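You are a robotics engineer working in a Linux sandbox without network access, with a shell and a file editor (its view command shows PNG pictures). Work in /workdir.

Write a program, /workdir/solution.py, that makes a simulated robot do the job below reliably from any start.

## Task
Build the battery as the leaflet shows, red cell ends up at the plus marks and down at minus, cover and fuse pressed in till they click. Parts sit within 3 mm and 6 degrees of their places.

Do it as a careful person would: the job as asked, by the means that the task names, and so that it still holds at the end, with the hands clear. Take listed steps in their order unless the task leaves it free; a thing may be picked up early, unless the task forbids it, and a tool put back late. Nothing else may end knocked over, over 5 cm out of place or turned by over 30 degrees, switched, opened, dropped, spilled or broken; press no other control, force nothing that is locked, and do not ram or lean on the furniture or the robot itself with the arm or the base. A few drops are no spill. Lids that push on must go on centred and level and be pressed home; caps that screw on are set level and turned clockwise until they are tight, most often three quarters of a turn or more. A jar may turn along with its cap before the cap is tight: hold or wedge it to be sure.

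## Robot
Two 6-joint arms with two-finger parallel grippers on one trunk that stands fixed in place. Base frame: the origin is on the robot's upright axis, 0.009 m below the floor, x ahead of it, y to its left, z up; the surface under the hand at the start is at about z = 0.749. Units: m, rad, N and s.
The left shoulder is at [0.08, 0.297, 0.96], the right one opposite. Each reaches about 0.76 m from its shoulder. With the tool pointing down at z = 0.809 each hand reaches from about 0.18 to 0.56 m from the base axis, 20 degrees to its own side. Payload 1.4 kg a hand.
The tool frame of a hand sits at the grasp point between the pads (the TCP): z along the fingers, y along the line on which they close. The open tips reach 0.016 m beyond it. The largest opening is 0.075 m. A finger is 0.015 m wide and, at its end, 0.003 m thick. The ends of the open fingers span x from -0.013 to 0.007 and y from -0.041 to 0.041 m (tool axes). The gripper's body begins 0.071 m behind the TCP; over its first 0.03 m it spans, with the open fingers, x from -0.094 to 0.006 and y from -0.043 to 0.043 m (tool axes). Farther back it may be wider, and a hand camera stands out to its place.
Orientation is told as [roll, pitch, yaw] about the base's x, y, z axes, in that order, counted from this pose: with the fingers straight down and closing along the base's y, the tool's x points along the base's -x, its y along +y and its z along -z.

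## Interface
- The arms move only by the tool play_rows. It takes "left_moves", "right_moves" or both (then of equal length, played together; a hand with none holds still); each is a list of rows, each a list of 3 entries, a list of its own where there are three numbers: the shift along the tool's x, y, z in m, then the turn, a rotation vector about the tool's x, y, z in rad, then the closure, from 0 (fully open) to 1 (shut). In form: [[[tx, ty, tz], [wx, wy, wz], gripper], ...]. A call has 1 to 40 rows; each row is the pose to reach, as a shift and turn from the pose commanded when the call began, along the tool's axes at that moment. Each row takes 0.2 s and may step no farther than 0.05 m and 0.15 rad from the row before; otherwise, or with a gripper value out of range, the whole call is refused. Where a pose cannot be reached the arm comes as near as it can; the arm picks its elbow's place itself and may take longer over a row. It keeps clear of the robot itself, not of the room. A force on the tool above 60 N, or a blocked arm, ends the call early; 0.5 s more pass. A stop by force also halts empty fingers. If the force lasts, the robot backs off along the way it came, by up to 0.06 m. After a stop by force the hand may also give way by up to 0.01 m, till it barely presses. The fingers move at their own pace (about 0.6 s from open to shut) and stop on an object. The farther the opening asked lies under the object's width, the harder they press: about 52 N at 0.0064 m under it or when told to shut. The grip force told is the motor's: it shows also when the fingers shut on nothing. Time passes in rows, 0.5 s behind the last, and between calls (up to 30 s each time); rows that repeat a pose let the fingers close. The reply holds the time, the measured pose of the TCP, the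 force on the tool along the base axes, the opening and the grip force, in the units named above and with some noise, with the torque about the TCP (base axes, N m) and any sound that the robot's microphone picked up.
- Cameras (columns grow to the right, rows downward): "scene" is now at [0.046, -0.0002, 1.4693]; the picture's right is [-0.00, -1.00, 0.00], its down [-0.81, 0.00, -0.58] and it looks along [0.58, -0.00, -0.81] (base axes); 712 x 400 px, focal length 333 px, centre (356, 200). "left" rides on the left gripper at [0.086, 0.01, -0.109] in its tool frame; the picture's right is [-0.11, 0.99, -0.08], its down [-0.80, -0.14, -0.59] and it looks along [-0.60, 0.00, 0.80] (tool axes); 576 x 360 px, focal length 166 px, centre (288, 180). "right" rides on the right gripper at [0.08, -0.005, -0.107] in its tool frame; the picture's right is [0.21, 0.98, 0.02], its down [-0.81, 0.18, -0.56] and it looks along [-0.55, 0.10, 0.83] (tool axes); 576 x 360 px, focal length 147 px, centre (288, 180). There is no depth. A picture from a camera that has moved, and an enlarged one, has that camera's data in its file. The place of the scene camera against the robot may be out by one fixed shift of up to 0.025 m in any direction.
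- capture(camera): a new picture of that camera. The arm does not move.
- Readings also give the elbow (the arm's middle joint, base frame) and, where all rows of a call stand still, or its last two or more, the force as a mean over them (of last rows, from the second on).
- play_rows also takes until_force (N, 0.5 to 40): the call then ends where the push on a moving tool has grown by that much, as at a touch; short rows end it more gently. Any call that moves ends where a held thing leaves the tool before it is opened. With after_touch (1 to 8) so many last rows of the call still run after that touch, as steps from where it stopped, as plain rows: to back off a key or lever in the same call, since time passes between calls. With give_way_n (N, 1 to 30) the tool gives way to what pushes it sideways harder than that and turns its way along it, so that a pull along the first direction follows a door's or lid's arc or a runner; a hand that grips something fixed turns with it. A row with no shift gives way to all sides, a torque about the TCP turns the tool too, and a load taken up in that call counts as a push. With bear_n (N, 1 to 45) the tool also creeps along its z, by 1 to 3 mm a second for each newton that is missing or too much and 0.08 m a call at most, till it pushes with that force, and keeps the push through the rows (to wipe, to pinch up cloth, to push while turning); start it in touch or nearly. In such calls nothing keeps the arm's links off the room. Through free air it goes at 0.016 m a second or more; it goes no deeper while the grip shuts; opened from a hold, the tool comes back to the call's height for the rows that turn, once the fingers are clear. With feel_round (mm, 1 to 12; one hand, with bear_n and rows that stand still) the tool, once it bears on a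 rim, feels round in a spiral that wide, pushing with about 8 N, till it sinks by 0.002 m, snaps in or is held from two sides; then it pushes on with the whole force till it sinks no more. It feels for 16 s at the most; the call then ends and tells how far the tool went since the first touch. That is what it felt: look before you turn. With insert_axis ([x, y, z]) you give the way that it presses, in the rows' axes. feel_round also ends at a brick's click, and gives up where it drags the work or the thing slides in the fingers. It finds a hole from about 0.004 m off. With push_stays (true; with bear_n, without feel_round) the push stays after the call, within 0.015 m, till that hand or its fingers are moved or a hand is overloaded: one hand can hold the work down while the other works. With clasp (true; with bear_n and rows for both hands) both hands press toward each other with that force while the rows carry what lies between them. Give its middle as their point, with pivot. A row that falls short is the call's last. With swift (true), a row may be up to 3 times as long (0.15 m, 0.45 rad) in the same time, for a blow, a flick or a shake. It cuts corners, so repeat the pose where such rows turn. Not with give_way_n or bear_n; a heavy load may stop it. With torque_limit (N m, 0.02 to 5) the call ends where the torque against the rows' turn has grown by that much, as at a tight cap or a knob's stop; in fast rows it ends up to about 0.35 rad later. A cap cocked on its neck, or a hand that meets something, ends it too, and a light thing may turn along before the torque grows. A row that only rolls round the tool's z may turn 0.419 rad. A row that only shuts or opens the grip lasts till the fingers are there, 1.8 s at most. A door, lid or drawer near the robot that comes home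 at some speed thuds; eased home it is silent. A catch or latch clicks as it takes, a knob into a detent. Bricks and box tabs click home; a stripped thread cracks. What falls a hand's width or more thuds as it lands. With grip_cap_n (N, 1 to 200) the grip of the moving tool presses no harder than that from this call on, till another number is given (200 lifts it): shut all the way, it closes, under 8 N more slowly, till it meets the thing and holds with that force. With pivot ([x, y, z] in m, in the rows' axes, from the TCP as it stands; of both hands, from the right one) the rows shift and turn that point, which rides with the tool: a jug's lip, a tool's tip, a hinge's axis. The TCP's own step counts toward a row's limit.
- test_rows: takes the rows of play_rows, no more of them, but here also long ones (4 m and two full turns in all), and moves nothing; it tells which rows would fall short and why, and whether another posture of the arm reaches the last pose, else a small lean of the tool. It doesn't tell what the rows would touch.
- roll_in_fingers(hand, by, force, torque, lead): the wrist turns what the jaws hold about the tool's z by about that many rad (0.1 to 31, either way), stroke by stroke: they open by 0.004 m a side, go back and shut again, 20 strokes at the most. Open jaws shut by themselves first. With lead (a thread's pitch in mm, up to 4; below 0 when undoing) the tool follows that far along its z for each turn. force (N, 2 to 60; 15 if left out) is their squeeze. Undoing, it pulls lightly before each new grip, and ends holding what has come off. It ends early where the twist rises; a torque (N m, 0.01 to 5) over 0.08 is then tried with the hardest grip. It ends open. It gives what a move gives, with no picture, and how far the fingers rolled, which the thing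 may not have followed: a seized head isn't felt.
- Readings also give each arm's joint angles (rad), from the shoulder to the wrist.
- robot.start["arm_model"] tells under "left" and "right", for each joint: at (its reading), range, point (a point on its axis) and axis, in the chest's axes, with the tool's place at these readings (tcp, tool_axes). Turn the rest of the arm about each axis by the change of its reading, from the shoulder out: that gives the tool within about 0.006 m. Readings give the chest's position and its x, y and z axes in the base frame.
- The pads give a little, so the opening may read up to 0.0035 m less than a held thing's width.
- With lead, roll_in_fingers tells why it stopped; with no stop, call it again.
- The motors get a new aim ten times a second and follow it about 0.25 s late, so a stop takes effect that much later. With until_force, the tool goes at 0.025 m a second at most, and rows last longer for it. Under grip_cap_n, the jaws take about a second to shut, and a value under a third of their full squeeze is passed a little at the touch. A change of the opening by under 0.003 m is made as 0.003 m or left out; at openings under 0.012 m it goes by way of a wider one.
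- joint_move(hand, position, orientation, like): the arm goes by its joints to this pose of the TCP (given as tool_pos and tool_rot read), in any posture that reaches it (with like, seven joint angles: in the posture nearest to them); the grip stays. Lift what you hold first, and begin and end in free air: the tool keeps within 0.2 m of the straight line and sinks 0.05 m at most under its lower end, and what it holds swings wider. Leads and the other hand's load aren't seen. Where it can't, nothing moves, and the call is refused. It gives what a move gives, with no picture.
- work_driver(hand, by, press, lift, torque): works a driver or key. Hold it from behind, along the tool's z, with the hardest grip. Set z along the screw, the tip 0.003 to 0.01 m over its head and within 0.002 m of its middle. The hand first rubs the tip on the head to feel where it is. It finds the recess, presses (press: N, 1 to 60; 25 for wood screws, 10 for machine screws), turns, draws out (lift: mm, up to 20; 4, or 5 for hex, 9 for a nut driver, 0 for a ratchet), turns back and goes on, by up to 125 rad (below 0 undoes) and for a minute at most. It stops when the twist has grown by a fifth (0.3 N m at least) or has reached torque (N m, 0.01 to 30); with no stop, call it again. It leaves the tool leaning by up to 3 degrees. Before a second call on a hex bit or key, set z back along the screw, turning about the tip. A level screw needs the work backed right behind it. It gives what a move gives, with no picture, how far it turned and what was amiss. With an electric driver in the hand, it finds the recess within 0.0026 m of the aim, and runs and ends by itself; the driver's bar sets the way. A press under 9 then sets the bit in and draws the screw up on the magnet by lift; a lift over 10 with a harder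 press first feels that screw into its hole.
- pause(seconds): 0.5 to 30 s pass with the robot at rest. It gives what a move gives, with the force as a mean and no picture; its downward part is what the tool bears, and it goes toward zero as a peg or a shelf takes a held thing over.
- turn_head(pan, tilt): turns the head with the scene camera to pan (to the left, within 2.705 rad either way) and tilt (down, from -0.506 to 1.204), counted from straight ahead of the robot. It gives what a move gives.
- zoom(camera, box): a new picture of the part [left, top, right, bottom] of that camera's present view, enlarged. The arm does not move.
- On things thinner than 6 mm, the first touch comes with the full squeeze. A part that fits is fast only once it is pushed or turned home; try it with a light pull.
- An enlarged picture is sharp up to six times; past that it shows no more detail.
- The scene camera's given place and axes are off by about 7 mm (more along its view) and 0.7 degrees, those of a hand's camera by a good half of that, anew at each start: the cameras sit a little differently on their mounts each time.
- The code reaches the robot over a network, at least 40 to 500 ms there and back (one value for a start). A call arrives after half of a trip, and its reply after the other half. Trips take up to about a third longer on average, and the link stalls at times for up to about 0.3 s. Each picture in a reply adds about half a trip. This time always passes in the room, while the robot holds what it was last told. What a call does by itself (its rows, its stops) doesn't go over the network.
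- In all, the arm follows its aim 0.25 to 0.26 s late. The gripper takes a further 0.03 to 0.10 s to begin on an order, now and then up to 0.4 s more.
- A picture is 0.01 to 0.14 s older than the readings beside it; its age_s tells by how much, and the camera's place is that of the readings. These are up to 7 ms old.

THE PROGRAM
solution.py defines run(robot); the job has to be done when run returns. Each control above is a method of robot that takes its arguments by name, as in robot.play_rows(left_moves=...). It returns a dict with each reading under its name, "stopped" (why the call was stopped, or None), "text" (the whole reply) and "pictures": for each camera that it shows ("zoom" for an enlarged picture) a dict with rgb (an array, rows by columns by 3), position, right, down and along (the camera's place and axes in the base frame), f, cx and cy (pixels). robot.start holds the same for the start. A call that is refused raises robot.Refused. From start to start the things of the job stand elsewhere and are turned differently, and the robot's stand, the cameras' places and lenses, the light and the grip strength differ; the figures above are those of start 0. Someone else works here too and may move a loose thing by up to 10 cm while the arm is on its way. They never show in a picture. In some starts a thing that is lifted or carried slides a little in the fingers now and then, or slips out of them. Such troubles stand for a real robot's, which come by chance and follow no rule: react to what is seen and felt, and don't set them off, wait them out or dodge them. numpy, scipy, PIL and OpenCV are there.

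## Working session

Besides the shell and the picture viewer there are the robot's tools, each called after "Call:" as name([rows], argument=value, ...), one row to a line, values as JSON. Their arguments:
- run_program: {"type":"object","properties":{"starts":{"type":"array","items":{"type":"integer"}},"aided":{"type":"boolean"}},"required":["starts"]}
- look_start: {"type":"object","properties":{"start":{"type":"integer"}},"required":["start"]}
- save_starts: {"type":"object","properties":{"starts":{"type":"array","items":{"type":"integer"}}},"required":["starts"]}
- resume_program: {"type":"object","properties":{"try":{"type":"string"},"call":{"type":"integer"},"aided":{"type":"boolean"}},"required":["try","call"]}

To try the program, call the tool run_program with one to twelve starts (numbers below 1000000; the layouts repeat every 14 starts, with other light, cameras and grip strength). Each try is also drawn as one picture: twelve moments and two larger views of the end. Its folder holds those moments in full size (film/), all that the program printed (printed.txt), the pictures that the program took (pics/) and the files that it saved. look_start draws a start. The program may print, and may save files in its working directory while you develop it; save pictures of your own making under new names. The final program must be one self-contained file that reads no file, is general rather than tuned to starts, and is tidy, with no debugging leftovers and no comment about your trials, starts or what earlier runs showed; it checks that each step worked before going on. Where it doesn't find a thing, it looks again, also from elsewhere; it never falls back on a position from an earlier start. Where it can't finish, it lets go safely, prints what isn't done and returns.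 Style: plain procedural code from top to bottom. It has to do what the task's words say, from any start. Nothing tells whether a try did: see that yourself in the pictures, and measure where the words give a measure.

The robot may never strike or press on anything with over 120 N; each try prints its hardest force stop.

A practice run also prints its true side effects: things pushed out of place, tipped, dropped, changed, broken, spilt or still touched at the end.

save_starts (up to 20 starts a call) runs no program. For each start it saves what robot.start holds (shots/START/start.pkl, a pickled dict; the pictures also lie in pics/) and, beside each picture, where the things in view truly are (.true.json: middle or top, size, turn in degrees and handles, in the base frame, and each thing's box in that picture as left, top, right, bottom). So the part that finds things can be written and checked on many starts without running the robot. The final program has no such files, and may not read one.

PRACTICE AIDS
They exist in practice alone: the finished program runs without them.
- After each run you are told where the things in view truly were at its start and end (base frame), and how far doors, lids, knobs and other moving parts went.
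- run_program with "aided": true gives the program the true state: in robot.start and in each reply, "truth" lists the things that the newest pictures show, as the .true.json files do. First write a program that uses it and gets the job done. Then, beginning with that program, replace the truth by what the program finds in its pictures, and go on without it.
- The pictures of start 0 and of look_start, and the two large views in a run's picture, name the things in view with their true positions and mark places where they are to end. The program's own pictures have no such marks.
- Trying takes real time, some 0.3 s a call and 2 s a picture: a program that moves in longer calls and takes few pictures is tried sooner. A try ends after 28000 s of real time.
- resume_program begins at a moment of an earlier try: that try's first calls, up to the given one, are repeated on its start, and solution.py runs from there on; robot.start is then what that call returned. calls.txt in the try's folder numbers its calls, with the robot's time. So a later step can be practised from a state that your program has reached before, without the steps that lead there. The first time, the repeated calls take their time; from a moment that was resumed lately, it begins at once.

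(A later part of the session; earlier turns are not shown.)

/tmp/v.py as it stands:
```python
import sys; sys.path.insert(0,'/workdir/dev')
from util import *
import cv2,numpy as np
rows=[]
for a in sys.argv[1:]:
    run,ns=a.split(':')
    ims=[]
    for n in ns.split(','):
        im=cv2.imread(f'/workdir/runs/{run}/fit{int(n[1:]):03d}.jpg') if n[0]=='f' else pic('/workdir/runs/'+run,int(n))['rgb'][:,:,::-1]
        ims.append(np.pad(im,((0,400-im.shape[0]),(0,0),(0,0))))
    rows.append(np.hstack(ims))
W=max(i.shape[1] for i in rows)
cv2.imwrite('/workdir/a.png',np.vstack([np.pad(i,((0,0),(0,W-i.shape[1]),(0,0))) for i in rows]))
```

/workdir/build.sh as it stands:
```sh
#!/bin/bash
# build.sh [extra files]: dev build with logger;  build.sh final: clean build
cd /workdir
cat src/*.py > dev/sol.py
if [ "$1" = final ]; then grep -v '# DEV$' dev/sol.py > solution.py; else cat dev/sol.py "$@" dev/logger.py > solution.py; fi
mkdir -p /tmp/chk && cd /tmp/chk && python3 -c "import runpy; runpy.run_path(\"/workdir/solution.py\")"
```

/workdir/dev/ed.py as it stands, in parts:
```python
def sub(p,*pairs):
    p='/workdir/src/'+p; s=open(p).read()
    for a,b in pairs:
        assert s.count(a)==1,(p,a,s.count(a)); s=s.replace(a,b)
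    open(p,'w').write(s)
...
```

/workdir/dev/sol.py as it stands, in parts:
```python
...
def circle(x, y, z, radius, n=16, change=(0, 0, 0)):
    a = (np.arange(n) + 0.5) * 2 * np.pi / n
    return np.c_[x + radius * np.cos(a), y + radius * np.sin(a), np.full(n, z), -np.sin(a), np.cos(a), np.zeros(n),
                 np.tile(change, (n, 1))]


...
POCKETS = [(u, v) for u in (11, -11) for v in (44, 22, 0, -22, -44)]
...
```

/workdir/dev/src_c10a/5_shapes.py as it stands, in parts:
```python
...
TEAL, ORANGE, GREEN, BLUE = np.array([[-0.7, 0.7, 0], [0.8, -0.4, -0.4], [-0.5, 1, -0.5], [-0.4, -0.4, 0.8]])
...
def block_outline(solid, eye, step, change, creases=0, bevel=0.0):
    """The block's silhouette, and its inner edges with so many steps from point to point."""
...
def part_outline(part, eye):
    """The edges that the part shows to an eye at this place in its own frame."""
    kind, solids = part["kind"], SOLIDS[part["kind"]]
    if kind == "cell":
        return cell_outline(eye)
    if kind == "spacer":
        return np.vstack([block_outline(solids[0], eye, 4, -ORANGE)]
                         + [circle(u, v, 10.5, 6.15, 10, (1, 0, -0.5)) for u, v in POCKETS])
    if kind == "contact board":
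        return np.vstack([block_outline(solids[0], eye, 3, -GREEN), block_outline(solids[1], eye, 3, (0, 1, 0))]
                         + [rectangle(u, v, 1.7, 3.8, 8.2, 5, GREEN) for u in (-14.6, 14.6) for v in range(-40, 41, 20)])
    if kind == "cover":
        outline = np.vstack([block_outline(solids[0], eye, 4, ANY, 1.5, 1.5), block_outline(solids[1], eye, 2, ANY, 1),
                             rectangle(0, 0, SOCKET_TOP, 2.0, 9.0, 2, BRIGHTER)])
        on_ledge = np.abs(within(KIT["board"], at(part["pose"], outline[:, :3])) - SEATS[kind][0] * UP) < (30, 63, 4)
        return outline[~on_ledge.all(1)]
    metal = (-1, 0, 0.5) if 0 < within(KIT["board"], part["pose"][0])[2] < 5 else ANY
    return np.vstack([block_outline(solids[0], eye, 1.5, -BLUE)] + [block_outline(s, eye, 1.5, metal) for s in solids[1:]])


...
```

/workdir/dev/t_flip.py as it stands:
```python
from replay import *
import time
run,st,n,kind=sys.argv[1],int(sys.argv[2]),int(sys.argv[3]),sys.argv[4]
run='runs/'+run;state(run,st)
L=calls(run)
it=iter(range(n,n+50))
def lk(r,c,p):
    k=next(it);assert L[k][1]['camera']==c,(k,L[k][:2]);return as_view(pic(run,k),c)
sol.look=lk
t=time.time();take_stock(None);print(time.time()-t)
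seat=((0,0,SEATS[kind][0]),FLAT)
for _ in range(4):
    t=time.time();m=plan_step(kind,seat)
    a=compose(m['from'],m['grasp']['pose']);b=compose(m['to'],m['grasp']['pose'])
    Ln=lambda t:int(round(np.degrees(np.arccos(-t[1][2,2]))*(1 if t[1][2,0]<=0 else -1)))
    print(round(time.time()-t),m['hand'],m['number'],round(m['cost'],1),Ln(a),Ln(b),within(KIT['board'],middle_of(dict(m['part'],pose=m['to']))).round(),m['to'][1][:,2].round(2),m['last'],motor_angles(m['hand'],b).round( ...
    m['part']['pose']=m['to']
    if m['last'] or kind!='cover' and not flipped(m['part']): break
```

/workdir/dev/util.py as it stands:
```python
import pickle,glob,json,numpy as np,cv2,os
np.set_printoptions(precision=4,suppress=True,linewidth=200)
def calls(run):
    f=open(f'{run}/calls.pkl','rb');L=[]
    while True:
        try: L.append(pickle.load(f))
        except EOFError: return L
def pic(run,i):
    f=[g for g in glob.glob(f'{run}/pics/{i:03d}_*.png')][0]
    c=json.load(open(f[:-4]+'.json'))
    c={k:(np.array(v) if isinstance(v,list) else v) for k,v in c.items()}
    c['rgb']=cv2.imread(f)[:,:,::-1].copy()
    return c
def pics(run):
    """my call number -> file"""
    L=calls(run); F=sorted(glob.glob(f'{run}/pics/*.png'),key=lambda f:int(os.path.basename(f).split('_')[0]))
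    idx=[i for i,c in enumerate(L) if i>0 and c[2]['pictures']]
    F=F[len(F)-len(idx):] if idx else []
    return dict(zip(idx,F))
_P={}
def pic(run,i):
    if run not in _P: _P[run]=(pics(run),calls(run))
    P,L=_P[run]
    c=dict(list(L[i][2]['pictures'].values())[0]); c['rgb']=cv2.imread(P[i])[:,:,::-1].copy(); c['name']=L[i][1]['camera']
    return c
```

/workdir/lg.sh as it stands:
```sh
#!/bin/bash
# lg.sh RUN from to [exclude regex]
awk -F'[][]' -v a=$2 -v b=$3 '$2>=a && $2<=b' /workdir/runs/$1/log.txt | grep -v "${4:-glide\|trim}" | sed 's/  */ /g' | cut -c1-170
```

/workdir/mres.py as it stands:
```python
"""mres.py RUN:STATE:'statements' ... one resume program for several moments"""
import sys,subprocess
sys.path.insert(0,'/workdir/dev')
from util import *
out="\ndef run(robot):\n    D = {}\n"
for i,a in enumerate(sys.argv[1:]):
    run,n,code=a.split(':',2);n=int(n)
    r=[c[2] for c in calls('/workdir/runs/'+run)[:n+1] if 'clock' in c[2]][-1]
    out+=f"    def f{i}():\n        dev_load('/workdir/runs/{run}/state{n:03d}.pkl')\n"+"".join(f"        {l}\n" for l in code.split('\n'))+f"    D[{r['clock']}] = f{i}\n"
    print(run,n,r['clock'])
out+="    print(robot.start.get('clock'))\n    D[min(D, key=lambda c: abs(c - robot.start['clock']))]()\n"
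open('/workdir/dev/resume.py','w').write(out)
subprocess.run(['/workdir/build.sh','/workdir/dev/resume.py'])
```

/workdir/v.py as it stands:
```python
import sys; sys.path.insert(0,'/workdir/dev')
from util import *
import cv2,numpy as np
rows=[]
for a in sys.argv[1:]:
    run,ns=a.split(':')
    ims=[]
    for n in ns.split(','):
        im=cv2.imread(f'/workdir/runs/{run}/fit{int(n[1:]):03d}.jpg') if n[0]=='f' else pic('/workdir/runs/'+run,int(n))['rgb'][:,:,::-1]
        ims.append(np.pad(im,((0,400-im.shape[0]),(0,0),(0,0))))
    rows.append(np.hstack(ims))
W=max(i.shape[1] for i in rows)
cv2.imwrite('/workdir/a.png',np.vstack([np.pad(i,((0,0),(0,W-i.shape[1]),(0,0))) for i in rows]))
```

Call:
resume_program(try="041_start141", call=419)

```text
start 141: the program ran to its end; ended at 902 s after 118 calls; force stops 0; side effects: pack board was pushed out of place; picture: runs/044_start141/film.png
truly, at the start (base frame, m): battery cell middle [0.453, 0.036, 0.781], turned -130.0 degrees; battery cell middle [0.449, 0.084, 0.781], turned 88.0 degrees; battery cell middle [0.431, 0.15, 0.781], turned 85.0 degrees; battery cell middle [0.441, 0.204, 0.781], turned 71.0 degrees; battery cell middle [0.484, -0.001, 0.781], turned -34.0 degrees; battery cell middle [0.492, 0.089, 0.781], turned -61.0 degrees; battery cell middle [0.485, 0.159, 0.781], turned 67.0 degrees; battery cell middle [0.53, 0.022, 0.781], turned -160.0 degrees; battery cell middle [0.534, 0.092, 0.781], turned 65.0 degrees; battery cell middle [0.53, 0.139, 0.781], turned 161.0 degrees; cell spacer middle [0.565, -0.222, 0.766], turned -85.0 degrees; contact board middle [0.658, -0.231, 0.761], turned -59.0 degrees; battery cover middle [0.626, 0.078, 0.775], turned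 94.0 degrees; blade fuse middle [0.459, -0.202, 0.752], turned -109.0 degrees; blue t-shirt middle [0.495, 0.44, 0.77], its own corners (two of the hem, then the upper outer ends) [[0.419, 0.425, 0.74], [0.49, 0.442, 0.74], [0.555, 0.344, 0.74], [0.435, 0.51, 0.74]], the middle of its top edge [0.582, 0.424, 0.744], 20% lying open; battery base middle [0.568, -0.049, 0.762], turned -85.0 degrees
truly, at the end (base frame, m): battery cell middle [0.389, -0.09, 0.785], turned 173.0 degrees; battery cell middle [0.391, -0.111, 0.785], turned 80.0 degrees; battery cell middle [0.368, -0.092, 0.785], turned 62.0 degrees; battery cell middle [0.37, -0.113, 0.785], turned 32.0 degrees; battery cell middle [0.385, -0.048, 0.785], turned -44.0 degrees; battery cell middle [0.364, -0.05, 0.785], turned -85.0 degrees; battery cell middle [0.366, -0.07, 0.785], turned 38.0 degrees; battery cell middle [0.383, -0.027, 0.785], turned -126.0 degrees; battery cell middle [0.387, -0.069, 0.785], turned 25.0 degrees; battery cell middle [0.362, -0.029, 0.785], turned 134.0 degrees; cell spacer middle [0.376, -0.07, 0.817], turned -85.0 degrees; contact board middle [0.466, -0.246, 0.761], turned -59.0 degrees; battery cover middle [0.434, 0.063, 0.775], turned 94.0 degrees; blade fuse middle [0.267, -0.218, 0.752], turned -109.0 degrees; blue t-shirt middle [0.495, 0.44, 0.77], its own corners (two of the hem, then the upper outer ends) [[0.419, 0.425, 0.74], [0.49, 0.442, 0.74], [0.555, 0.344, 0.74], [0.435, 0.51, 0.74]], the middle of its top edge [0.582, 0.424, 0.744], 20% lying open; folded blue t-shirt middle [0.576, -0.523, 0.79], turned -85.0 degrees
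real s 250 cpu 19
```

```bash
cd /workdir && ./lg.sh 044_start141 0 118 | grep -v "slid\|at grasp" | cut -c1-150; python3 v.py 044_start141:$(grep -m1 "lost" runs/044_start141/log.txt | tr -d '[' | cut -d']' -f1 | awk '{print $1-2","$1+2}')
```

```text
[0] 680.4
[0] PLAN spacer right 14.4 False 0 39 0.045 [ -18. -176. 15.] [ 88. -60. 18.]
[3] fit spacer s21/27 s104/144 r80/82 r58/86 moved [-1.6 2.5 3.7] [-0.2 1.8 -0.3] [ 5. 12. -11. 9. -2. 5.]
[7] gripped 0.0441 0.0447 [ 0.3 -1.6 -2.6]
[12] fit spacer s49/56 s5/33 l24/59 l159/213 r73/77 r45/97 moved [ 2.8 -0.8 -2. ] [-3. 0.7 0.1] grip change [-1.1 -0. 3.5] [-1. -7. -6. 32. -5. -1.]
[17] STATE flipped
[20] PLAN spacer right 8.4 False 0 41 0.045 [ 85. -62. 16.] [-118. -61. 53.]
[23] fit spacer s59/59 s38/71 r76/82 r21/61 moved [ 2.8 -0.8 -5. ] [-1. -1. -0.5] [-1. -4. 6. -4. 7. 3.]
[27] gripped 0.0441 0.0447 [-1.2 -1. -1.2]
[33] fit spacer s91/178 s262/341 l90/180 l236/277 r66/75 r181/237 moved [ 0.3 -0.2 0.1] [ 0.1 -1.1 0.4] grip change [-0.7 0. -0.3] [ 5. 4. -1. 6. 4. -
[41] lost spacer [-125. -56. 53.]
[43] found spacer [-111. -71. 12.] [-0.01 0.01 -1. ] 161 3 0.35
[43] PLAN spacer left 14.3 False 0 35 0.045 [-111. -71. 17.] [-103. -30. 18.]
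[46] fit spacer s15/15 s12/15 l82/82 l161/196 moved [-0.6 0.6 1. ] [-0.1 0.1 -0.1] [ 3. 0. 1. 3. 0. -1.]
[52] gripped 0.0445 0.0447 [-0. -1.1 0.6]
[57] fit spacer s4/4 s21/30 r66/70 r128/192 l77/78 l144/184 moved [ 0.7 -0. -0.2] [ 0.9 0.3 -1.6] grip change [-1. 0.8 1.3] [-2. 1. 2. 4. 4. 2.]
[65] PLAN spacer right 8.9 False 0 41 0.045 [-103. -29. 18.] [-118. -61. 53.]
[68] fit spacer s59/59 s191/262 r82/82 r156/225 moved [-0.4 -0. 0.7] [-0.6 -0.5 -0. ] [-3. -4. 6. -7. 3. 5.]
[72] gripped 0.0441 0.0447 [-0.5 -0. -1.3]
[78] fit spacer s174/178 s269/344 l175/178 l235/277 r67/74 r185/241 moved [-0.1 0.3 -0.1] [0.8 0.3 0.5] grip change [-0.3 -0.1 -0.8] [ 4. 8. -2. 6. 0.
[86] lost spacer [-119. -56. 54.]
[88] found spacer [-110. -70. 6.] [-0.01 -0.02 1. ] 359 3 0.42
[88] PLAN spacer left 2.7 True 0 3 0.045 [-109. -70. 1.] [ 0. 0. 62.]
[91] fit spacer s50/50 s13/19 l181/182 l163/196 moved [-0. -0.1 -0.4] [ 0.1 -1.1 0. ] [ 2. -1. 0. 3. 2. 2.]
[95] gripped 0.0441 0.0447 [-0.2 0. -2.1]
[100] fit spacer s75/79 s143/212 r143/145 r101/165 l162/172 l236/264 moved [-0.2 0.2 0.2] [ 0.6 -0.4 0.1] grip change [ 0.1 -0.1 0.2] [-2. 1. 5. 0. -4
[104] fit spacer s61/67 s138/200 r137/143 r102/165 l166/172 l247/274 moved [-0. 0. -0.8] [ 0. -0.1 0.1] grip change [-0. -0. 0.] [ 4. -3. 6. -0. 1. 2.
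[110] entering [ 0.5 -0.2 1.6]
[111] lowered 2 [ 0.3 0.1 -0.9] 0
[111] let go True 0.0441
[118] fit spacer s175/182 s172/234 l141/182 l223/268 r166/177 r108/172 moved [-0.4 -0. 0.4] [ 0. -0.2 -0.1] [-5. -3. 6. -0. -3. -5.]
[118] SEATED spacer [-0.4 0. 0.4] [-0.2 -0. ]
```

View /workdir/a.png

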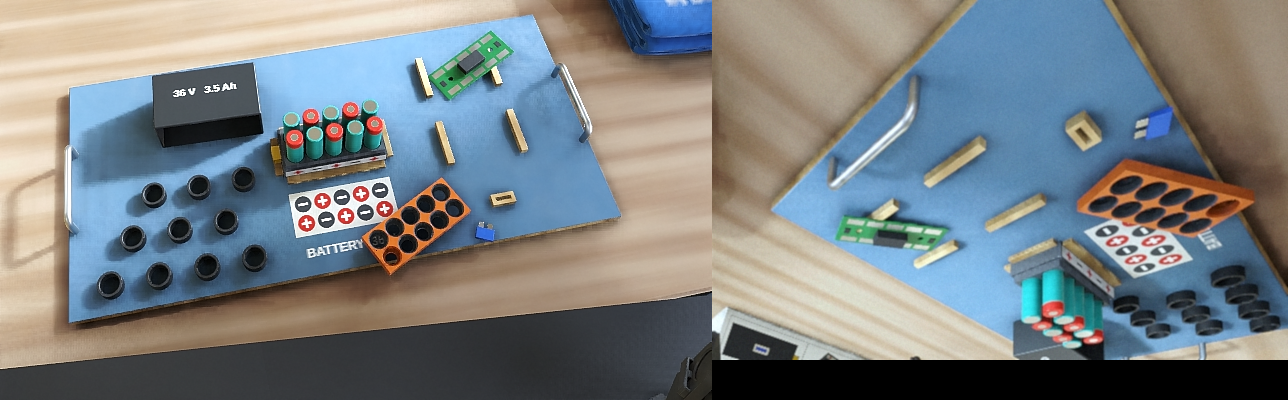

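```bash
cd /workdir && export OMP_NUM_THREADS=1 OPENBLAS_NUM_THREADS=1; cat > dev/x.py <<'E'
from ed import *
sub('5_shapes.py',("""        return np.vstack([block_outline(solids[0], eye, 4, -ORANGE)]
                         + [circle(u, v, 10.5, 6.15, 10, (1, 0, -0.5)) for u, v in POCKETS])""",
"""        hole = (10.5, 6.15, 10, (1, 0, -0.5)) if eye[2] > 5 else (0, 9.6, 10, (-1, 0, 0.5))
        return np.vstack([block_outline(solids[0], eye, 4, -ORANGE)] + [circle(u, v, *hole) for u, v in POCKETS])"""))
E
cd dev && python3 x.py && cd .. && ./build.sh; python3 dev/t_flip.py 044_start141 17 39 spacer; python3 dev/t_find.py | cut -c1-130
```

```text
lost spacer [ 85. -57.  11.]
found spacer [-111.  -71.   12.] [ 0.03  0.01 -1.  ] 359 5 0.35
2.836756944656372
2 left 35 14.3 2 0 [-103.  -30.   12.] [ 0.  0. -1.] False [-1.11  0.96  1.22  0.93 -0.01  0.37]
2 right 41 8.9 50 -61 [-120.  -57.   55.] [-0.54  0.76  0.36] False [ 0.05  0.91  1.93  1.06 -0.85  0.57]
_start1 10s 10 sum 0.0 maxerr 2.3 minshare 77.0 0.25 spa1(100,0.45) con2(98,0.21) covL1(98,1.24) fusL0(93,0.50)
_start0 10s 10 sum 0.0 maxerr 0.9 minshare 81.0 0.0 spa1(100,0.41) con4(98,0.26) cov1(94,1.32) fusL1(98,0.31)
_start2 10s 10 sum 0.0 maxerr 2.7 minshare 83.0 0.24 spa0(100,0.34) con2(96,0.23) cov2(96,1.32) fusL0(100,0.35)
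_start3 19s 10 sum 0.0 maxerr 0.9 minshare 88.0 0.19 spa1(100,0.43) con3(92,0.17) covL1(84,0.67) fusL1(95,0.45)
_start5 9s 10 sum 0.0 maxerr 1.1 minshare 77.0 0.3 spa1(100,0.36) con2(98,0.16) cov1(99,1.23) fusL1(97,0.45)
_start7 9s 10 sum 0.0 maxerr 1.6 minshare 89.0 0.0 spa2(100,0.36) con1(96,0.17) covL0(93,1.09) fusL1(96,0.37)
_start8 9s 10 sum 0.0 maxerr 2.5 minshare 89.0 0.22 spa0(99,0.33) con2(98,0.20) covL1(96,1.27) fusL1(95,0.40)
_start9 9s 10 sum 0.0 maxerr 3.1 minshare 90.0 0.17 spa2(97,0.25) con3(96,0.18) covL1(97,0.42) fusL2(94,0.41)
start10 9s 10 sum 0.0 maxerr 1.6 minshare 93.0 -0.0 spa1(99,0.29) con2(95,0.14) cov1(99,1.31) fusL1(91,0.25)
start11 8s 10 sum 0.0 maxerr 1.2 minshare 91.0 0.28 spa1(100,0.41) con5(95,0.20) covL1(94,0.96) fusL1(93,0.49)
start12 11s 10 sum 0.0 maxerr 0.9 minshare 84.0 0.32 spa1(98,0.24) con4(97,0.14) cov1(88,1.05) fusL1(95,0.19)
start13 27s 10 sum -1.0 maxerr 1.1 minshare 93.0 0.35 spa0(98,0.42) con3(97,0.21) covL1(79,1.22) fusL2(90,0.55)
```

Call:
run_program(starts=[155,157,154,159,164,165,163,158,162,167,166,161])

```text
start 155: the program ran to its end; ended at 1276 s after 690 calls; force stops 0; side effects: none; picture: runs/045_start155/film.png
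truly, at the start (base frame, m): battery cell middle [0.453, 0.036, 0.781], turned -130.0 degrees; battery cell middle [0.449, 0.084, 0.781], turned 88.0 degrees; battery cell middle [0.431, 0.15, 0.781], turned 85.0 degrees; battery cell middle [0.441, 0.204, 0.781], turned 71.0 degrees; battery cell middle [0.484, -0.001, 0.781], turned -34.0 degrees; battery cell middle [0.492, 0.089, 0.781], turned -61.0 degrees; battery cell middle [0.485, 0.159, 0.781], turned 67.0 degrees; battery cell middle [0.53, 0.022, 0.781], turned -160.0 degrees; battery cell middle [0.534, 0.092, 0.781], turned 65.0 degrees; battery cell middle [0.53, 0.139, 0.781], turned 161.0 degrees; cell spacer middle [0.565, -0.222, 0.766], turned -85.0 degrees; contact board middle [0.658, -0.23, 0.761], turned -59.0 degrees; battery cover middle [0.626, 0.079, 0.775], turned 94.0 degrees; blade fuse middle [0.459, -0.202, 0.752], turned -109.0 degrees; blue t-shirt middle [0.495, 0.44, 0.77], its own corners (two of the hem, then the upper outer ends) [[0.419, 0.426, 0.74], [0.49, 0.442, 0.74], [0.555, 0.344, 0.74], [0.435, 0.51, 0.74]], the middle of its top edge [0.582, 0.424, 0.744], 20% lying open; battery base middle [0.568, -0.049, 0.762], turned -85.0 degrees
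truly, at the end (base frame, m): battery cell middle [0.584, -0.076, 0.785], turned 174.0 degrees; battery cell middle [0.559, -0.036, 0.785], turned 64.0 degrees; battery cell middle [0.563, -0.078, 0.785], turned 61.0 degrees; battery cell middle [0.565, -0.099, 0.785], turned -58.0 degrees; battery cell middle [0.58, -0.034, 0.785], turned -46.0 degrees; battery cell middle [0.561, -0.057, 0.785], turned 41.0 degrees; battery cell middle [0.582, -0.055, 0.785], turned 23.0 degrees; battery cell middle [0.557, -0.015, 0.785], turned 136.0 degrees; cell spacer middle [0.572, -0.056, 0.817], turned -85.0 degrees; contact board middle [0.572, -0.056, 0.824], turned 96.0 degrees; battery cover middle [0.572, -0.056, 0.804], turned 96.0 degrees; blade fuse middle [0.572, -0.055, 0.844], turned 94.0 degrees; blue t-shirt middle [0.495, 0.44, 0.77], its own corners (two of the hem, then the upper outer ends) [[0.419, 0.426, 0.74], [0.49, 0.442, 0.74], [0.555, 0.344, 0.74], [0.435, 0.51, 0.74]], the middle of its top edge [0.582, 0.424, 0.744], 20% lying open; folded blue t-shirt middle [0.576, -0.522, 0.79], turned -85.0 degrees; folded blue t-shirt middle [0.577, -0.522, 0.769], turned -83.0 degrees; folded blue t-shirt middle [0.581, -0.529, 0.748], turned -86.0 degrees
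real s 1757 cpu 94

start 157: the program ran to its end; ended at 1367 s after 717 calls; force stops 0; side effects: none; picture: runs/045_start157/film.png
truly, at the start (base frame, m): battery cell middle [0.412, -0.042, 0.789], turned -155.0 degrees; battery cell middle [0.447, 0.039, 0.789], turned -135.0 degrees; battery cell middle [0.434, 0.135, 0.789], turned -11.0 degrees; battery cell middle [0.453, 0.19, 0.789], turned 46.0 degrees; battery cell middle [0.496, -0.06, 0.789], turned -174.0 degrees; battery cell middle [0.49, 0.086, 0.789], turned -67.0 degrees; battery cell middle [0.48, 0.119, 0.789], turned -147.0 degrees; battery cell middle [0.512, -0.011, 0.789], turned -80.0 degrees; battery cell middle [0.533, 0.057, 0.789], turned -178.0 degrees; battery cell middle [0.537, 0.106, 0.789], turned -140.0 degrees; cell spacer middle [0.587, -0.264, 0.77], turned 31.0 degrees; contact board middle [0.479, -0.284, 0.77], turned 103.0 degrees; battery cover middle [0.59, 0.082, 0.783], turned 81.0 degrees; blade fuse middle [0.388, -0.263, 0.759], turned 101.0 degrees; battery base middle [0.541, -0.093, 0.769], turned -95.0 degrees; battery kit board middle [0.54, -0.098, 0.768], turned -95.0 degrees
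truly, at the end (base frame, m): battery cell middle [0.557, -0.081, 0.793], turned -176.0 degrees; battery cell middle [0.559, -0.059, 0.793], turned -107.0 degrees; battery cell middle [0.551, -0.146, 0.793], turned 0.0 degrees; battery cell middle [0.533, -0.101, 0.793], turned 30.0 degrees; battery cell middle [0.553, -0.124, 0.793], turned -148.0 degrees; battery cell middle [0.535, -0.079, 0.793], turned -69.0 degrees; battery cell middle [0.529, -0.144, 0.793], turned 128.0 degrees; battery cell middle [0.555, -0.103, 0.793], turned -40.0 degrees; battery cell middle [0.537, -0.057, 0.793], turned -147.0 degrees; cell spacer middle [0.544, -0.102, 0.827], turned 85.0 degrees; contact board middle [0.544, -0.102, 0.833], turned -95.0 degrees; battery cover middle [0.544, -0.102, 0.813], turned -95.0 degrees; blade fuse middle [0.544, -0.102, 0.854], turned 83.0 degrees; folded blue t-shirt middle [0.462, -0.561, 0.796], turned -95.0 degrees; folded blue t-shirt middle [0.464, -0.56, 0.775], turned -94.0 degrees; folded blue t-shirt middle [0.466, -0.568, 0.754], turned -97.0 degrees
real s 1892 cpu 98

start 154: the program ran to its end; ended at 1185 s after 756 calls; force stops 0; side effects: none; picture: runs/045_start154/film.png
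truly, at the start (base frame, m): battery cell middle [0.455, 0.061, 0.795], turned -118.0 degrees; battery cell middle [0.459, 0.144, 0.795], turned 114.0 degrees; battery cell middle [0.44, 0.176, 0.795], turned 150.0 degrees; battery cell middle [0.445, 0.28, 0.795], turned -72.0 degrees; battery cell middle [0.497, 0.063, 0.795], turned 76.0 degrees; battery cell middle [0.485, 0.19, 0.795], turned 96.0 degrees; battery cell middle [0.496, 0.226, 0.795], turned -162.0 degrees; battery cell middle [0.558, 0.103, 0.795], turned 46.0 degrees; battery cell middle [0.53, 0.146, 0.795], turned -35.0 degrees; battery cell middle [0.579, 0.21, 0.795], turned -20.0 degrees; cell spacer middle [0.608, -0.187, 0.779], turned 86.0 degrees; contact board middle [0.688, -0.174, 0.776], turned 103.0 degrees; battery cover middle [0.673, 0.205, 0.802], turned 95.0 degrees; blade fuse middle [0.501, -0.153, 0.764], turned -149.0 degrees; blue t-shirt middle [0.507, 0.489, 0.781], its own corners (two of the hem, then the upper outer ends) [[0.431, 0.472, 0.751], [0.501, 0.491, 0.751], [0.57, 0.395, 0.75], [0.444, 0.557, 0.75]], the middle of its top edge [0.594, 0.475, 0.754], 20% lying open; folded blue t-shirt middle [0.614, -0.471, 0.801], turned -83.0 degrees
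truly, at the end (base frame, m): battery cell middle [0.583, 0.041, 0.8], turned -96.0 degrees; battery cell middle [0.59, -0.028, 0.8], turned 122.0 degrees; battery cell middle [0.588, -0.005, 0.8], turned -67.0 degrees; battery cell middle [0.586, 0.017, 0.8], turned 87.0 degrees; battery cell middle [0.593, -0.05, 0.8], turned 18.0 degrees; battery cell middle [0.611, -0.002, 0.8], turned -90.0 degrees; battery cell middle [0.608, 0.02, 0.8], turned -43.0 degrees; cell spacer middle [0.599, -0.004, 0.835], turned 96.0 degrees; contact board middle [0.599, -0.004, 0.842], turned -84.0 degrees; battery cover middle [0.6, -0.004, 0.821], turned 96.0 degrees; blade fuse middle [0.6, -0.004, 0.864], turned 95.0 degrees; blue t-shirt middle [0.507, 0.489, 0.781], its own corners (two of the hem, then the upper outer ends) [[0.431, 0.472, 0.751], [0.501, 0.491, 0.751], [0.57, 0.395, 0.75], [0.444, 0.557, 0.75]], the middle of its top edge [0.594, 0.475, 0.754], 20% lying open; folded blue t-shirt middle [0.614, -0.471, 0.801], turned -83.0 degrees; folded blue t-shirt middle [0.615, -0.47, 0.78], turned -82.0 degrees; folded blue t-shirt middle [0.62, -0.477, 0.759], turned -85.0 degrees
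real s 1747 cpu 92

start 159: the program ran to its end; ended at 1097 s after 718 calls; force stops 0; side effects: none; picture: runs/045_start159/film.png
truly, at the start (base frame, m): battery cell middle [0.429, 0.009, 0.78], turned 83.0 degrees; battery cell middle [0.44, 0.082, 0.78], turned -64.0 degrees; battery cell middle [0.436, 0.133, 0.78], turned -143.0 degrees; battery cell middle [0.413, 0.173, 0.78], turned -73.0 degrees; battery cell middle [0.488, 0.06, 0.78], turned 146.0 degrees; battery cell middle [0.484, 0.111, 0.78], turned -34.0 degrees; battery cell middle [0.48, 0.162, 0.78], turned 14.0 degrees; battery cell middle [0.536, 0.037, 0.78], turned -11.0 degrees; battery cell middle [0.527, 0.118, 0.78], turned 50.0 degrees; battery cell middle [0.588, 0.095, 0.78], turned -177.0 degrees; cell spacer middle [0.559, -0.251, 0.764], turned -86.0 degrees; contact board middle [0.663, -0.246, 0.76], turned 127.0 degrees; battery cover middle [0.646, 0.141, 0.786], turned -71.0 degrees; blade fuse middle [0.451, -0.309, 0.749], turned -17.0 degrees; blue t-shirt middle [0.503, 0.425, 0.765], its own corners (two of the hem, then the upper outer ends) [[0.426, 0.413, 0.735], [0.497, 0.428, 0.735], [0.561, 0.328, 0.735], [0.444, 0.497, 0.735]], the middle of its top edge [0.589, 0.408, 0.739], 20% lying open; folded blue t-shirt middle [0.564, -0.538, 0.786], turned -86.0 degrees
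truly, at the end (base frame, m): battery cell middle [0.58, -0.049, 0.784], turned 56.0 degrees; battery cell middle [0.582, -0.071, 0.784], turned -30.0 degrees; battery cell middle [0.56, -0.095, 0.784], turned -169.0 degrees; battery cell middle [0.562, -0.118, 0.784], turned -119.0 degrees; battery cell middle [0.583, -0.094, 0.784], turned 87.0 degrees; battery cell middle [0.557, -0.05, 0.784], turned -62.0 degrees; battery cell middle [0.559, -0.073, 0.784], turned -14.0 degrees; battery cell middle [0.578, -0.026, 0.784], turned 37.0 degrees; battery cell middle [0.584, -0.116, 0.784], turned 100.0 degrees; cell spacer middle [0.57, -0.072, 0.819], turned -86.0 degrees; contact board middle [0.57, -0.072, 0.826], turned -86.0 degrees; battery cover middle [0.57, -0.072, 0.805], turned -86.0 degrees; blade fuse middle [0.57, -0.072, 0.848], turned 91.0 degrees; blue t-shirt middle [0.503, 0.425, 0.765], its own corners (two of the hem, then the upper outer ends) [[0.426, 0.413, 0.735], [0.497, 0.428, 0.735], [0.561, 0.328, 0.735], [0.444, 0.497, 0.735]], the middle of its top edge [0.589, 0.408, 0.739], 20% lying open; folded blue t-shirt middle [0.564, -0.538, 0.786], turned -86.0 degrees; folded blue t-shirt middle [0.565, -0.537, 0.765], turned -85.0 degrees
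real s 1614 cpu 104

start 164: the program ran to its end; ended at 765 s after 499 calls; force stops 0; side effects: none; picture: runs/045_start164/film.png
truly, at the start (base frame, m): battery cell middle [0.383, 0.028, 0.791], turned 6.0 degrees; battery cell middle [0.401, 0.058, 0.791], turned -117.0 degrees; battery cell middle [0.393, 0.136, 0.791], turned -128.0 degrees; battery cell middle [0.414, 0.25, 0.778], turned -144.0 degrees; battery cell middle [0.46, 0.001, 0.791], turned -16.0 degrees; battery cell middle [0.447, 0.085, 0.791], turned -168.0 degrees; battery cell middle [0.446, 0.137, 0.791], turned 66.0 degrees; battery cell middle [0.495, 0.009, 0.791], turned -114.0 degrees; battery cell middle [0.494, 0.06, 0.791], turned 118.0 degrees; battery cell middle [0.538, 0.131, 0.791], turned -10.0 degrees; cell spacer middle [0.486, -0.303, 0.773], turned 76.0 degrees; contact board middle [0.596, -0.278, 0.771], turned -89.0 degrees; battery cover middle [0.606, 0.084, 0.797], turned 106.0 degrees; blade fuse middle [0.422, -0.229, 0.76], turned 70.0 degrees; blue t-shirt middle [0.483, 0.398, 0.776], its own corners (two of the hem, then the upper outer ends) [[0.405, 0.39, 0.746], [0.478, 0.401, 0.746], [0.536, 0.298, 0.746], [0.428, 0.472, 0.746]], the middle of its top edge [0.568, 0.376, 0.75], 20% lying open; battery base middle [0.52, -0.094, 0.771], turned -89.0 degrees
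truly, at the end (base frame, m): battery cell middle [0.524, -0.082, 0.796], turned -26.0 degrees; battery cell middle [0.524, -0.059, 0.796], turned -79.0 degrees; battery cell middle [0.395, 0.131, 0.791], turned -128.0 degrees; battery cell middle [0.501, -0.059, 0.799], turned -169.0 degrees; battery cell middle [0.502, -0.104, 0.799], turned -11.0 degrees; battery cell middle [0.524, -0.104, 0.796], turned -138.0 degrees; battery cell middle [0.524, -0.127, 0.796], turned 7.0 degrees; battery cell middle [0.501, -0.082, 0.799], turned -124.0 degrees; battery cell middle [0.525, -0.149, 0.796], turned 149.0 degrees; battery cell middle [0.502, -0.15, 0.799], turned -9.0 degrees; cell spacer middle [0.487, -0.308, 0.773], turned 75.0 degrees; contact board middle [0.597, -0.284, 0.771], turned -89.0 degrees; battery cover middle [0.608, 0.079, 0.797], turned 105.0 degrees; blade fuse middle [0.423, -0.233, 0.76], turned 70.0 degrees; blue t-shirt middle [0.483, 0.398, 0.776], its own corners (two of the hem, then the upper outer ends) [[0.405, 0.39, 0.746], [0.478, 0.401, 0.746], [0.536, 0.298, 0.746], [0.428, 0.472, 0.746]], the middle of its top edge [0.568, 0.376, 0.75], 20% lying open; folded blue t-shirt middle [0.493, -0.567, 0.797], turned -89.0 degrees
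real s 1049 cpu 131

start 165: the program ran to its end; ended at 1010 s after 667 calls; force stops 1, the hardest at 60 N; side effects: none; picture: runs/045_start165/film.png
truly, at the start (base frame, m): battery cell middle [0.438, -0.004, 0.791], turned -62.0 degrees; battery cell middle [0.437, 0.047, 0.791], turned -130.0 degrees; battery cell middle [0.437, 0.099, 0.791], turned -163.0 degrees; battery cell middle [0.436, 0.15, 0.791], turned -166.0 degrees; battery cell middle [0.467, -0.114, 0.791], turned -79.0 degrees; battery cell middle [0.483, 0.074, 0.791], turned 164.0 degrees; battery cell middle [0.483, 0.125, 0.791], turned 6.0 degrees; battery cell middle [0.531, -0.003, 0.791], turned -60.0 degrees; battery cell middle [0.53, 0.049, 0.791], turned -143.0 degrees; battery cell middle [0.552, 0.093, 0.791], turned 118.0 degrees; cell spacer middle [0.513, -0.294, 0.775], turned -85.0 degrees; contact board middle [0.606, -0.295, 0.771], turned 103.0 degrees; battery cover middle [0.622, 0.088, 0.785], turned -87.0 degrees; blade fuse middle [0.427, -0.195, 0.76], turned -59.0 degrees; battery base middle [0.555, -0.106, 0.771], turned -89.0 degrees; battery kit board middle [0.555, -0.111, 0.77], turned -89.0 degrees
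truly, at the end (base frame, m): battery cell middle [0.571, -0.136, 0.795], turned -91.0 degrees; battery cell middle [0.571, -0.114, 0.795], turned -101.0 degrees; battery cell middle [0.548, -0.091, 0.795], turned 167.0 degrees; battery cell middle [0.548, -0.114, 0.795], turned 168.0 degrees; battery cell middle [0.571, -0.091, 0.795], turned -78.0 degrees; battery cell middle [0.571, -0.159, 0.795], turned 60.0 degrees; battery cell middle [0.548, -0.069, 0.795], turned -11.0 degrees; battery cell middle [0.548, -0.136, 0.795], turned -174.0 degrees; battery cell middle [0.549, -0.159, 0.795], turned 78.0 degrees; cell spacer middle [0.56, -0.114, 0.831], turned 90.0 degrees; contact board middle [0.56, -0.114, 0.837], turned -89.0 degrees; battery cover middle [0.56, -0.114, 0.816], turned -89.0 degrees; blade fuse middle [0.56, -0.114, 0.859], turned 90.0 degrees; blue t-shirt middle [0.521, 0.387, 0.777], its own corners (two of the hem, then the upper outer ends) [[0.443, 0.378, 0.747], [0.515, 0.39, 0.747], [0.573, 0.286, 0.746], [0.466, 0.461, 0.746]], the middle of its top edge [0.606, 0.364, 0.751], 20% lying open; folded blue t-shirt middle [0.525, -0.579, 0.797], turned -89.0 degrees; folded blue t-shirt middle [0.527, -0.578, 0.776], turned -88.0 degrees
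real s 1438 cpu 89

start 163: the program ran to its end; ended at 1187 s after 716 calls; force stops 0; side effects: none; picture: runs/045_start163/film.png
truly, at the start (base frame, m): battery cell middle [0.428, -0.014, 0.791], turned 145.0 degrees; battery cell middle [0.429, 0.058, 0.791], turned -161.0 degrees; battery cell middle [0.445, 0.157, 0.791], turned -125.0 degrees; battery cell middle [0.432, 0.188, 0.791], turned 80.0 degrees; battery cell middle [0.485, 0.048, 0.791], turned 112.0 degrees; battery cell middle [0.468, 0.096, 0.791], turned -22.0 degrees; battery cell middle [0.486, 0.171, 0.791], turned -93.0 degrees; battery cell middle [0.505, 0.01, 0.791], turned 50.0 degrees; battery cell middle [0.534, 0.068, 0.791], turned 111.0 degrees; battery cell middle [0.547, 0.097, 0.791], turned -2.0 degrees; cell spacer middle [0.497, -0.271, 0.775], turned 83.0 degrees; contact board middle [0.599, -0.293, 0.771], turned 129.0 degrees; battery cover middle [0.643, 0.032, 0.785], turned 101.0 degrees; blade fuse middle [0.398, -0.336, 0.76], turned 143.0 degrees; blue t-shirt middle [0.567, 0.404, 0.776], its own corners (two of the hem, then the upper outer ends) [[0.489, 0.406, 0.746], [0.562, 0.408, 0.746], [0.606, 0.298, 0.746], [0.522, 0.485, 0.746]], the middle of its top edge [0.649, 0.371, 0.75], 20% lying open; battery base middle [0.539, -0.088, 0.771], turned -97.0 degrees
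truly, at the end (base frame, m): battery cell middle [0.559, -0.075, 0.795], turned 122.0 degrees; battery cell middle [0.562, -0.052, 0.795], turned -141.0 degrees; battery cell middle [0.537, -0.072, 0.795], turned -144.0 degrees; battery cell middle [0.534, -0.095, 0.795], turned 86.0 degrees; battery cell middle [0.554, -0.12, 0.795], turned 105.0 degrees; battery cell middle [0.551, -0.142, 0.795], turned 0.0 degrees; battery cell middle [0.539, -0.05, 0.795], turned -114.0 degrees; battery cell middle [0.556, -0.097, 0.795], turned 87.0 degrees; battery cell middle [0.531, -0.117, 0.795], turned 104.0 degrees; battery cell middle [0.528, -0.14, 0.795], turned -52.0 degrees; cell spacer middle [0.545, -0.096, 0.83], turned 83.0 degrees; contact board middle [0.545, -0.096, 0.837], turned -97.0 degrees; battery cover middle [0.651, 0.029, 0.785], turned 101.0 degrees; blade fuse middle [0.405, -0.339, 0.76], turned 143.0 degrees; folded blue t-shirt middle [0.449, -0.554, 0.797], turned -96.0 degrees; folded blue t-shirt middle [0.45, -0.553, 0.776], turned -95.0 degrees
real s 1485 cpu 93

start 158: the program ran to its end; ended at 1238 s after 801 calls; force stops 0; side effects: none; picture: runs/045_start158/film.png
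truly, at the start (base frame, m): battery cell middle [0.441, 0.034, 0.783], turned -91.0 degrees; battery cell middle [0.442, 0.149, 0.783], turned 138.0 degrees; battery cell middle [0.426, 0.224, 0.783], turned -42.0 degrees; battery cell middle [0.456, 0.266, 0.783], turned 61.0 degrees; battery cell middle [0.488, 0.039, 0.783], turned 176.0 degrees; battery cell middle [0.487, 0.177, 0.783], turned 145.0 degrees; battery cell middle [0.466, 0.214, 0.783], turned -11.0 degrees; battery cell middle [0.537, 0.102, 0.783], turned 132.0 degrees; battery cell middle [0.535, 0.154, 0.783], turned -78.0 degrees; battery cell middle [0.532, 0.205, 0.783], turned 164.0 degrees; cell spacer middle [0.538, -0.198, 0.767], turned 84.0 degrees; contact board middle [0.623, -0.186, 0.764], turned 102.0 degrees; battery cover middle [0.648, 0.176, 0.777], turned 11.0 degrees; blade fuse middle [0.417, -0.183, 0.747], turned -86.0 degrees; folded blue t-shirt middle [0.549, -0.474, 0.789], turned -87.0 degrees; folded blue t-shirt middle [0.55, -0.473, 0.768], turned -86.0 degrees
truly, at the end (base frame, m): battery cell middle [0.556, 0.039, 0.787], turned -74.0 degrees; battery cell middle [0.557, 0.016, 0.787], turned 141.0 degrees; battery cell middle [0.559, -0.029, 0.787], turned -38.0 degrees; battery cell middle [0.56, -0.052, 0.787], turned 49.0 degrees; battery cell middle [0.582, -0.028, 0.787], turned 180.0 degrees; battery cell middle [0.583, -0.051, 0.787], turned 103.0 degrees; battery cell middle [0.558, -0.007, 0.787], turned -34.0 degrees; battery cell middle [0.581, -0.006, 0.787], turned -136.0 degrees; battery cell middle [0.58, 0.017, 0.787], turned 136.0 degrees; cell spacer middle [0.569, -0.006, 0.823], turned 92.0 degrees; contact board middle [0.569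, -0.007, 0.83], turned -88.0 degrees; battery cover middle [0.57, -0.006, 0.808], turned -88.0 degrees; blade fuse middle [0.57, -0.006, 0.851], turned 91.0 degrees; blue t-shirt middle [0.515, 0.491, 0.769], its own corners (two of the hem, then the upper outer ends) [[0.438, 0.481, 0.739], [0.509, 0.494, 0.739], [0.57, 0.392, 0.739], [0.458, 0.564, 0.739]], the middle of its top edge [0.601, 0.471, 0.743], 20% lying open; folded blue t-shirt middle [0.549, -0.474, 0.789], turned -87.0 degrees; folded blue t-shirt middle [0.55, -0.473, 0.768], turned -86.0 degrees
real s 1712 cpu 108

start 162: the program ran to its end; ended at 1028 s after 682 calls; force stops 0; side effects: none; picture: runs/045_start162/film.png
truly, at the start (base frame, m): battery cell middle [0.38, -0.011, 0.781], turned -148.0 degrees; battery cell middle [0.403, 0.114, 0.781], turned 99.0 degrees; battery cell middle [0.404, 0.191, 0.781], turned 1.0 degrees; battery cell middle [0.41, 0.253, 0.781], turned -31.0 degrees; battery cell middle [0.465, -0.003, 0.781], turned 34.0 degrees; battery cell middle [0.446, 0.163, 0.781], turned 95.0 degrees; battery cell middle [0.45, 0.217, 0.781], turned -68.0 degrees; battery cell middle [0.495, 0.061, 0.781], turned -156.0 degrees; battery cell middle [0.496, 0.113, 0.781], turned 176.0 degrees; battery cell middle [0.486, 0.185, 0.781], turned 111.0 degrees; cell spacer middle [0.508, -0.229, 0.765], turned 90.0 degrees; contact board middle [0.597, -0.232, 0.761], turned 85.0 degrees; battery cover middle [0.599, 0.188, 0.775], turned 177.0 degrees; blade fuse middle [0.383, -0.293, 0.75], turned -67.0 degrees; folded blue t-shirt middle [0.475, -0.514, 0.787], turned -91.0 degrees; folded blue t-shirt middle [0.476, -0.514, 0.766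], turned -89.0 degrees
truly, at the end (base frame, m): battery cell middle [0.533, -0.027, 0.785], turned -165.0 degrees; battery cell middle [0.534, -0.004, 0.785], turned 144.0 degrees; battery cell middle [0.51, -0.071, 0.785], turned 3.0 degrees; battery cell middle [0.509, -0.095, 0.785], turned -59.0 degrees; battery cell middle [0.533, -0.072, 0.785], turned -12.0 degrees; battery cell middle [0.51, -0.026, 0.785], turned 80.0 degrees; battery cell middle [0.51, -0.049, 0.785], turned -102.0 degrees; battery cell middle [0.532, -0.094, 0.785], turned -112.0 degrees; battery cell middle [0.533, -0.049, 0.785], turned 116.0 degrees; battery cell middle [0.51, -0.003, 0.785], turned 97.0 degrees; cell spacer middle [0.521, -0.049, 0.82], turned 89.0 degrees; contact board middle [0.522, -0.05, 0.827], turned 89.0 degrees; battery cover middle [0.521, -0.049, 0.806], turned 90.0 degrees; blade fuse middle [0.521, -0.049, 0.848], turned 89.0 degrees; folded blue t-shirt middle [0.475, -0.514, 0.787], turned -91.0 degrees; folded blue t-shirt middle [0.476, -0.514, 0.766], turned -89.0 degrees
real s 1480 cpu 106

start 167: the program ran to its end; ended at 1688 s after 835 calls; force stops 0; side effects: none; picture: runs/045_start167/film.png
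truly, at the start (base frame, m): battery cell middle [0.359, 0.044, 0.755], turned -97.0 degrees; battery cell middle [0.43, 0.094, 0.791], turned 126.0 degrees; battery cell middle [0.446, 0.163, 0.791], turned -47.0 degrees; battery cell middle [0.482, 0.246, 0.791], turned 4.0 degrees; battery cell middle [0.444, 0.037, 0.791], turned 35.0 degrees; battery cell middle [0.49, 0.137, 0.791], turned 61.0 degrees; battery cell middle [0.492, 0.187, 0.791], turned 105.0 degrees; battery cell middle [0.52, 0.036, 0.791], turned -6.0 degrees; battery cell middle [0.534, 0.11, 0.791], turned -148.0 degrees; battery cell middle [0.536, 0.16, 0.791], turned 3.0 degrees; cell spacer middle [0.523, -0.197, 0.774], turned 70.0 degrees; contact board middle [0.615, -0.225, 0.772], turned 88.0 degrees; battery cover middle [0.626, 0.14, 0.785], turned 4.0 degrees; blade fuse middle [0.437, -0.257, 0.761], turned -73.0 degrees; battery base middle [0.551, -0.042, 0.772], turned -92.0 degrees; battery kit board middle [0.551, -0.047, 0.77], turned -92.0 degrees
truly, at the end (base frame, m): battery cell middle [0.544, -0.093, 0.795], turned 63.0 degrees; battery cell middle [0.57, -0.005, 0.795], turned 139.0 degrees; battery cell middle [0.545, -0.071, 0.795], turned -63.0 degrees; battery cell middle [0.548, -0.005, 0.795], turned -28.0 degrees; battery cell middle [0.569, -0.028, 0.795], turned 31.0 degrees; battery cell middle [0.547, -0.027, 0.795], turned 42.0 degrees; battery cell middle [0.567, -0.072, 0.795], turned 88.0 degrees; battery cell middle [0.568, -0.05, 0.795], turned 26.0 degrees; battery cell middle [0.545, -0.048, 0.795], turned -13.0 degrees; cell spacer middle [0.556, -0.049, 0.83], turned 87.0 degrees; contact board middle [0.556, -0.05, 0.836], turned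 87.0 degrees; battery cover middle [0.556, -0.049, 0.815], turned -93.0 degrees; blade fuse middle [0.557, -0.049, 0.857], turned 89.0 degrees; folded blue t-shirt middle [0.498, -0.513, 0.798], turned -92.0 degrees; folded blue t-shirt middle [0.499, -0.512, 0.777], turned -91.0 degrees; folded blue t-shirt middle [0.502, -0.519, 0.756], turned -93.0 degrees
real s 2221 cpu 153

start 166: the program ran to its end; ended at 959 s after 649 calls; force stops 0; side effects: none; picture: runs/045_start166/film.png
truly, at the start (base frame, m): battery cell middle [0.436, -0.081, 0.787], turned -120.0 degrees; battery cell middle [0.434, -0.013, 0.787], turned 128.0 degrees; battery cell middle [0.451, 0.056, 0.787], turned -139.0 degrees; battery cell middle [0.446, 0.15, 0.787], turned -172.0 degrees; battery cell middle [0.473, -0.064, 0.787], turned 148.0 degrees; battery cell middle [0.487, 0.053, 0.787], turned 127.0 degrees; battery cell middle [0.493, 0.101, 0.787], turned 83.0 degrees; battery cell middle [0.516, -0.068, 0.787], turned -119.0 degrees; battery cell middle [0.538, -0.003, 0.787], turned -161.0 degrees; battery cell middle [0.573, 0.047, 0.787], turned -104.0 degrees; cell spacer middle [0.588, -0.355, 0.771], turned -111.0 degrees; contact board middle [0.5, -0.336, 0.767], turned -100.0 degrees; battery cover middle [0.631, 0.001, 0.793], turned 82.0 degrees; blade fuse middle [0.401, -0.251, 0.756], turned -150.0 degrees; folded blue t-shirt middle [0.468, -0.624, 0.793], turned -95.0 degrees; folded blue t-shirt middle [0.469, -0.624, 0.772], turned -94.0 degrees
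truly, at the end (base frame, m): battery cell middle [0.563, -0.144, 0.791], turned -126.0 degrees; battery cell middle [0.565, -0.122, 0.791], turned 153.0 degrees; battery cell middle [0.535, -0.209, 0.791], turned 148.0 degrees; battery cell middle [0.543, -0.12, 0.791], turned 141.0 degrees; battery cell middle [0.541, -0.142, 0.791], turned 138.0 degrees; battery cell middle [0.56, -0.189, 0.791], turned 93.0 degrees; battery cell middle [0.561, -0.167, 0.791], turned -78.0 degrees; battery cell middle [0.539, -0.164, 0.791], turned -107.0 degrees; cell spacer middle [0.55, -0.166, 0.826], turned -95.0 degrees; contact board middle [0.55, -0.166, 0.833], turned -95.0 degrees; battery cover middle [0.55, -0.166, 0.812], turned 84.0 degrees; blade fuse middle [0.55, -0.166, 0.854], turned 84.0 degrees; folded blue t-shirt middle [0.468, -0.624, 0.793], turned -95.0 degrees; folded blue t-shirt middle [0.469, -0.624, 0.772], turned -94.0 degrees; folded blue t-shirt middle [0.472, -0.632, 0.751], turned -97.0 degrees; blue t-shirt middle [0.564, 0.336, 0.773], its own corners (two of the hem, then the upper outer ends) [[0.486, 0.336, 0.743], [0.559, 0.34, 0.743], [0.605, 0.231, 0.743], [0.517, 0.416, 0.743]], the middle of its top edge [0.646, 0.305, 0.747], 20% lying open
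real s 1434 cpu 101

start 161: the program ran to its end; ended at 1058 s after 699 calls; force stops 0; side effects: none; picture: runs/045_start161/film.png
truly, at the start (base frame, m): battery cell middle [0.416, 0.003, 0.788], turned 130.0 degrees; battery cell middle [0.429, 0.034, 0.788], turned -40.0 degrees; battery cell middle [0.394, 0.086, 0.788], turned -22.0 degrees; battery cell middle [0.391, 0.237, 0.776], turned -126.0 degrees; battery cell middle [0.461, 0.032, 0.788], turned -7.0 degrees; battery cell middle [0.436, 0.077, 0.788], turned -127.0 degrees; battery cell middle [0.468, 0.113, 0.788], turned 148.0 degrees; battery cell middle [0.487, 0.002, 0.788], turned -38.0 degrees; battery cell middle [0.506, 0.06, 0.788], turned -137.0 degrees; battery cell middle [0.503, 0.112, 0.788], turned -141.0 degrees; cell spacer middle [0.5, -0.279, 0.768], turned -179.0 degrees; contact board middle [0.61, -0.294, 0.766], turned 102.0 degrees; battery cover middle [0.586, 0.107, 0.782], turned -68.0 degrees; blade fuse middle [0.444, -0.224, 0.757], turned 100.0 degrees; blue t-shirt middle [0.482, 0.397, 0.774], its own corners (two of the hem, then the upper outer ends) [[0.405, 0.386, 0.744], [0.476, 0.4, 0.744], [0.538, 0.299, 0.743], [0.424, 0.47, 0.743]], the middle of its top edge [0.568, 0.378, 0.747], 20% lying open; folded blue t-shirt middle [0.528, -0.567, 0.794], turned -87.0 degrees
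truly, at the end (base frame, m): battery cell middle [0.553, -0.077, 0.792], turned 104.0 degrees; battery cell middle [0.53, -0.078, 0.792], turned -69.0 degrees; battery cell middle [0.556, -0.145, 0.792], turned 14.0 degrees; battery cell middle [0.529, -0.056, 0.792], turned -155.0 degrees; battery cell middle [0.533, -0.146, 0.792], turned -9.0 degrees; battery cell middle [0.551, -0.054, 0.792], turned -79.0 degrees; battery cell middle [0.554, -0.1, 0.792], turned -79.0 degrees; battery cell middle [0.532, -0.124, 0.792], turned -148.0 degrees; cell spacer middle [0.542, -0.1, 0.828], turned -87.0 degrees; contact board middle [0.542, -0.1, 0.834], turned -87.0 degrees; battery cover middle [0.542, -0.1, 0.813], turned 93.0 degrees; blade fuse middle [0.542, -0.1, 0.856], turned 93.0 degrees; blue t-shirt middle [0.482, 0.397, 0.774], its own corners (two of the hem, then the upper outer ends) [[0.405, 0.386, 0.744], [0.476, 0.4, 0.744], [0.538, 0.299, 0.743], [0.424, 0.47, 0.743]], the middle of its top edge [0.568, 0.378, 0.747], 20% lying open; folded blue t-shirt middle [0.528, -0.567, 0.794], turned -87.0 degrees; folded blue t-shirt middle [0.529, -0.566, 0.773], turned -86.0 degrees; folded blue t-shirt middle [0.533, -0.574, 0.752], turned -88.0 degrees
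real s 1530 cpu 90
```

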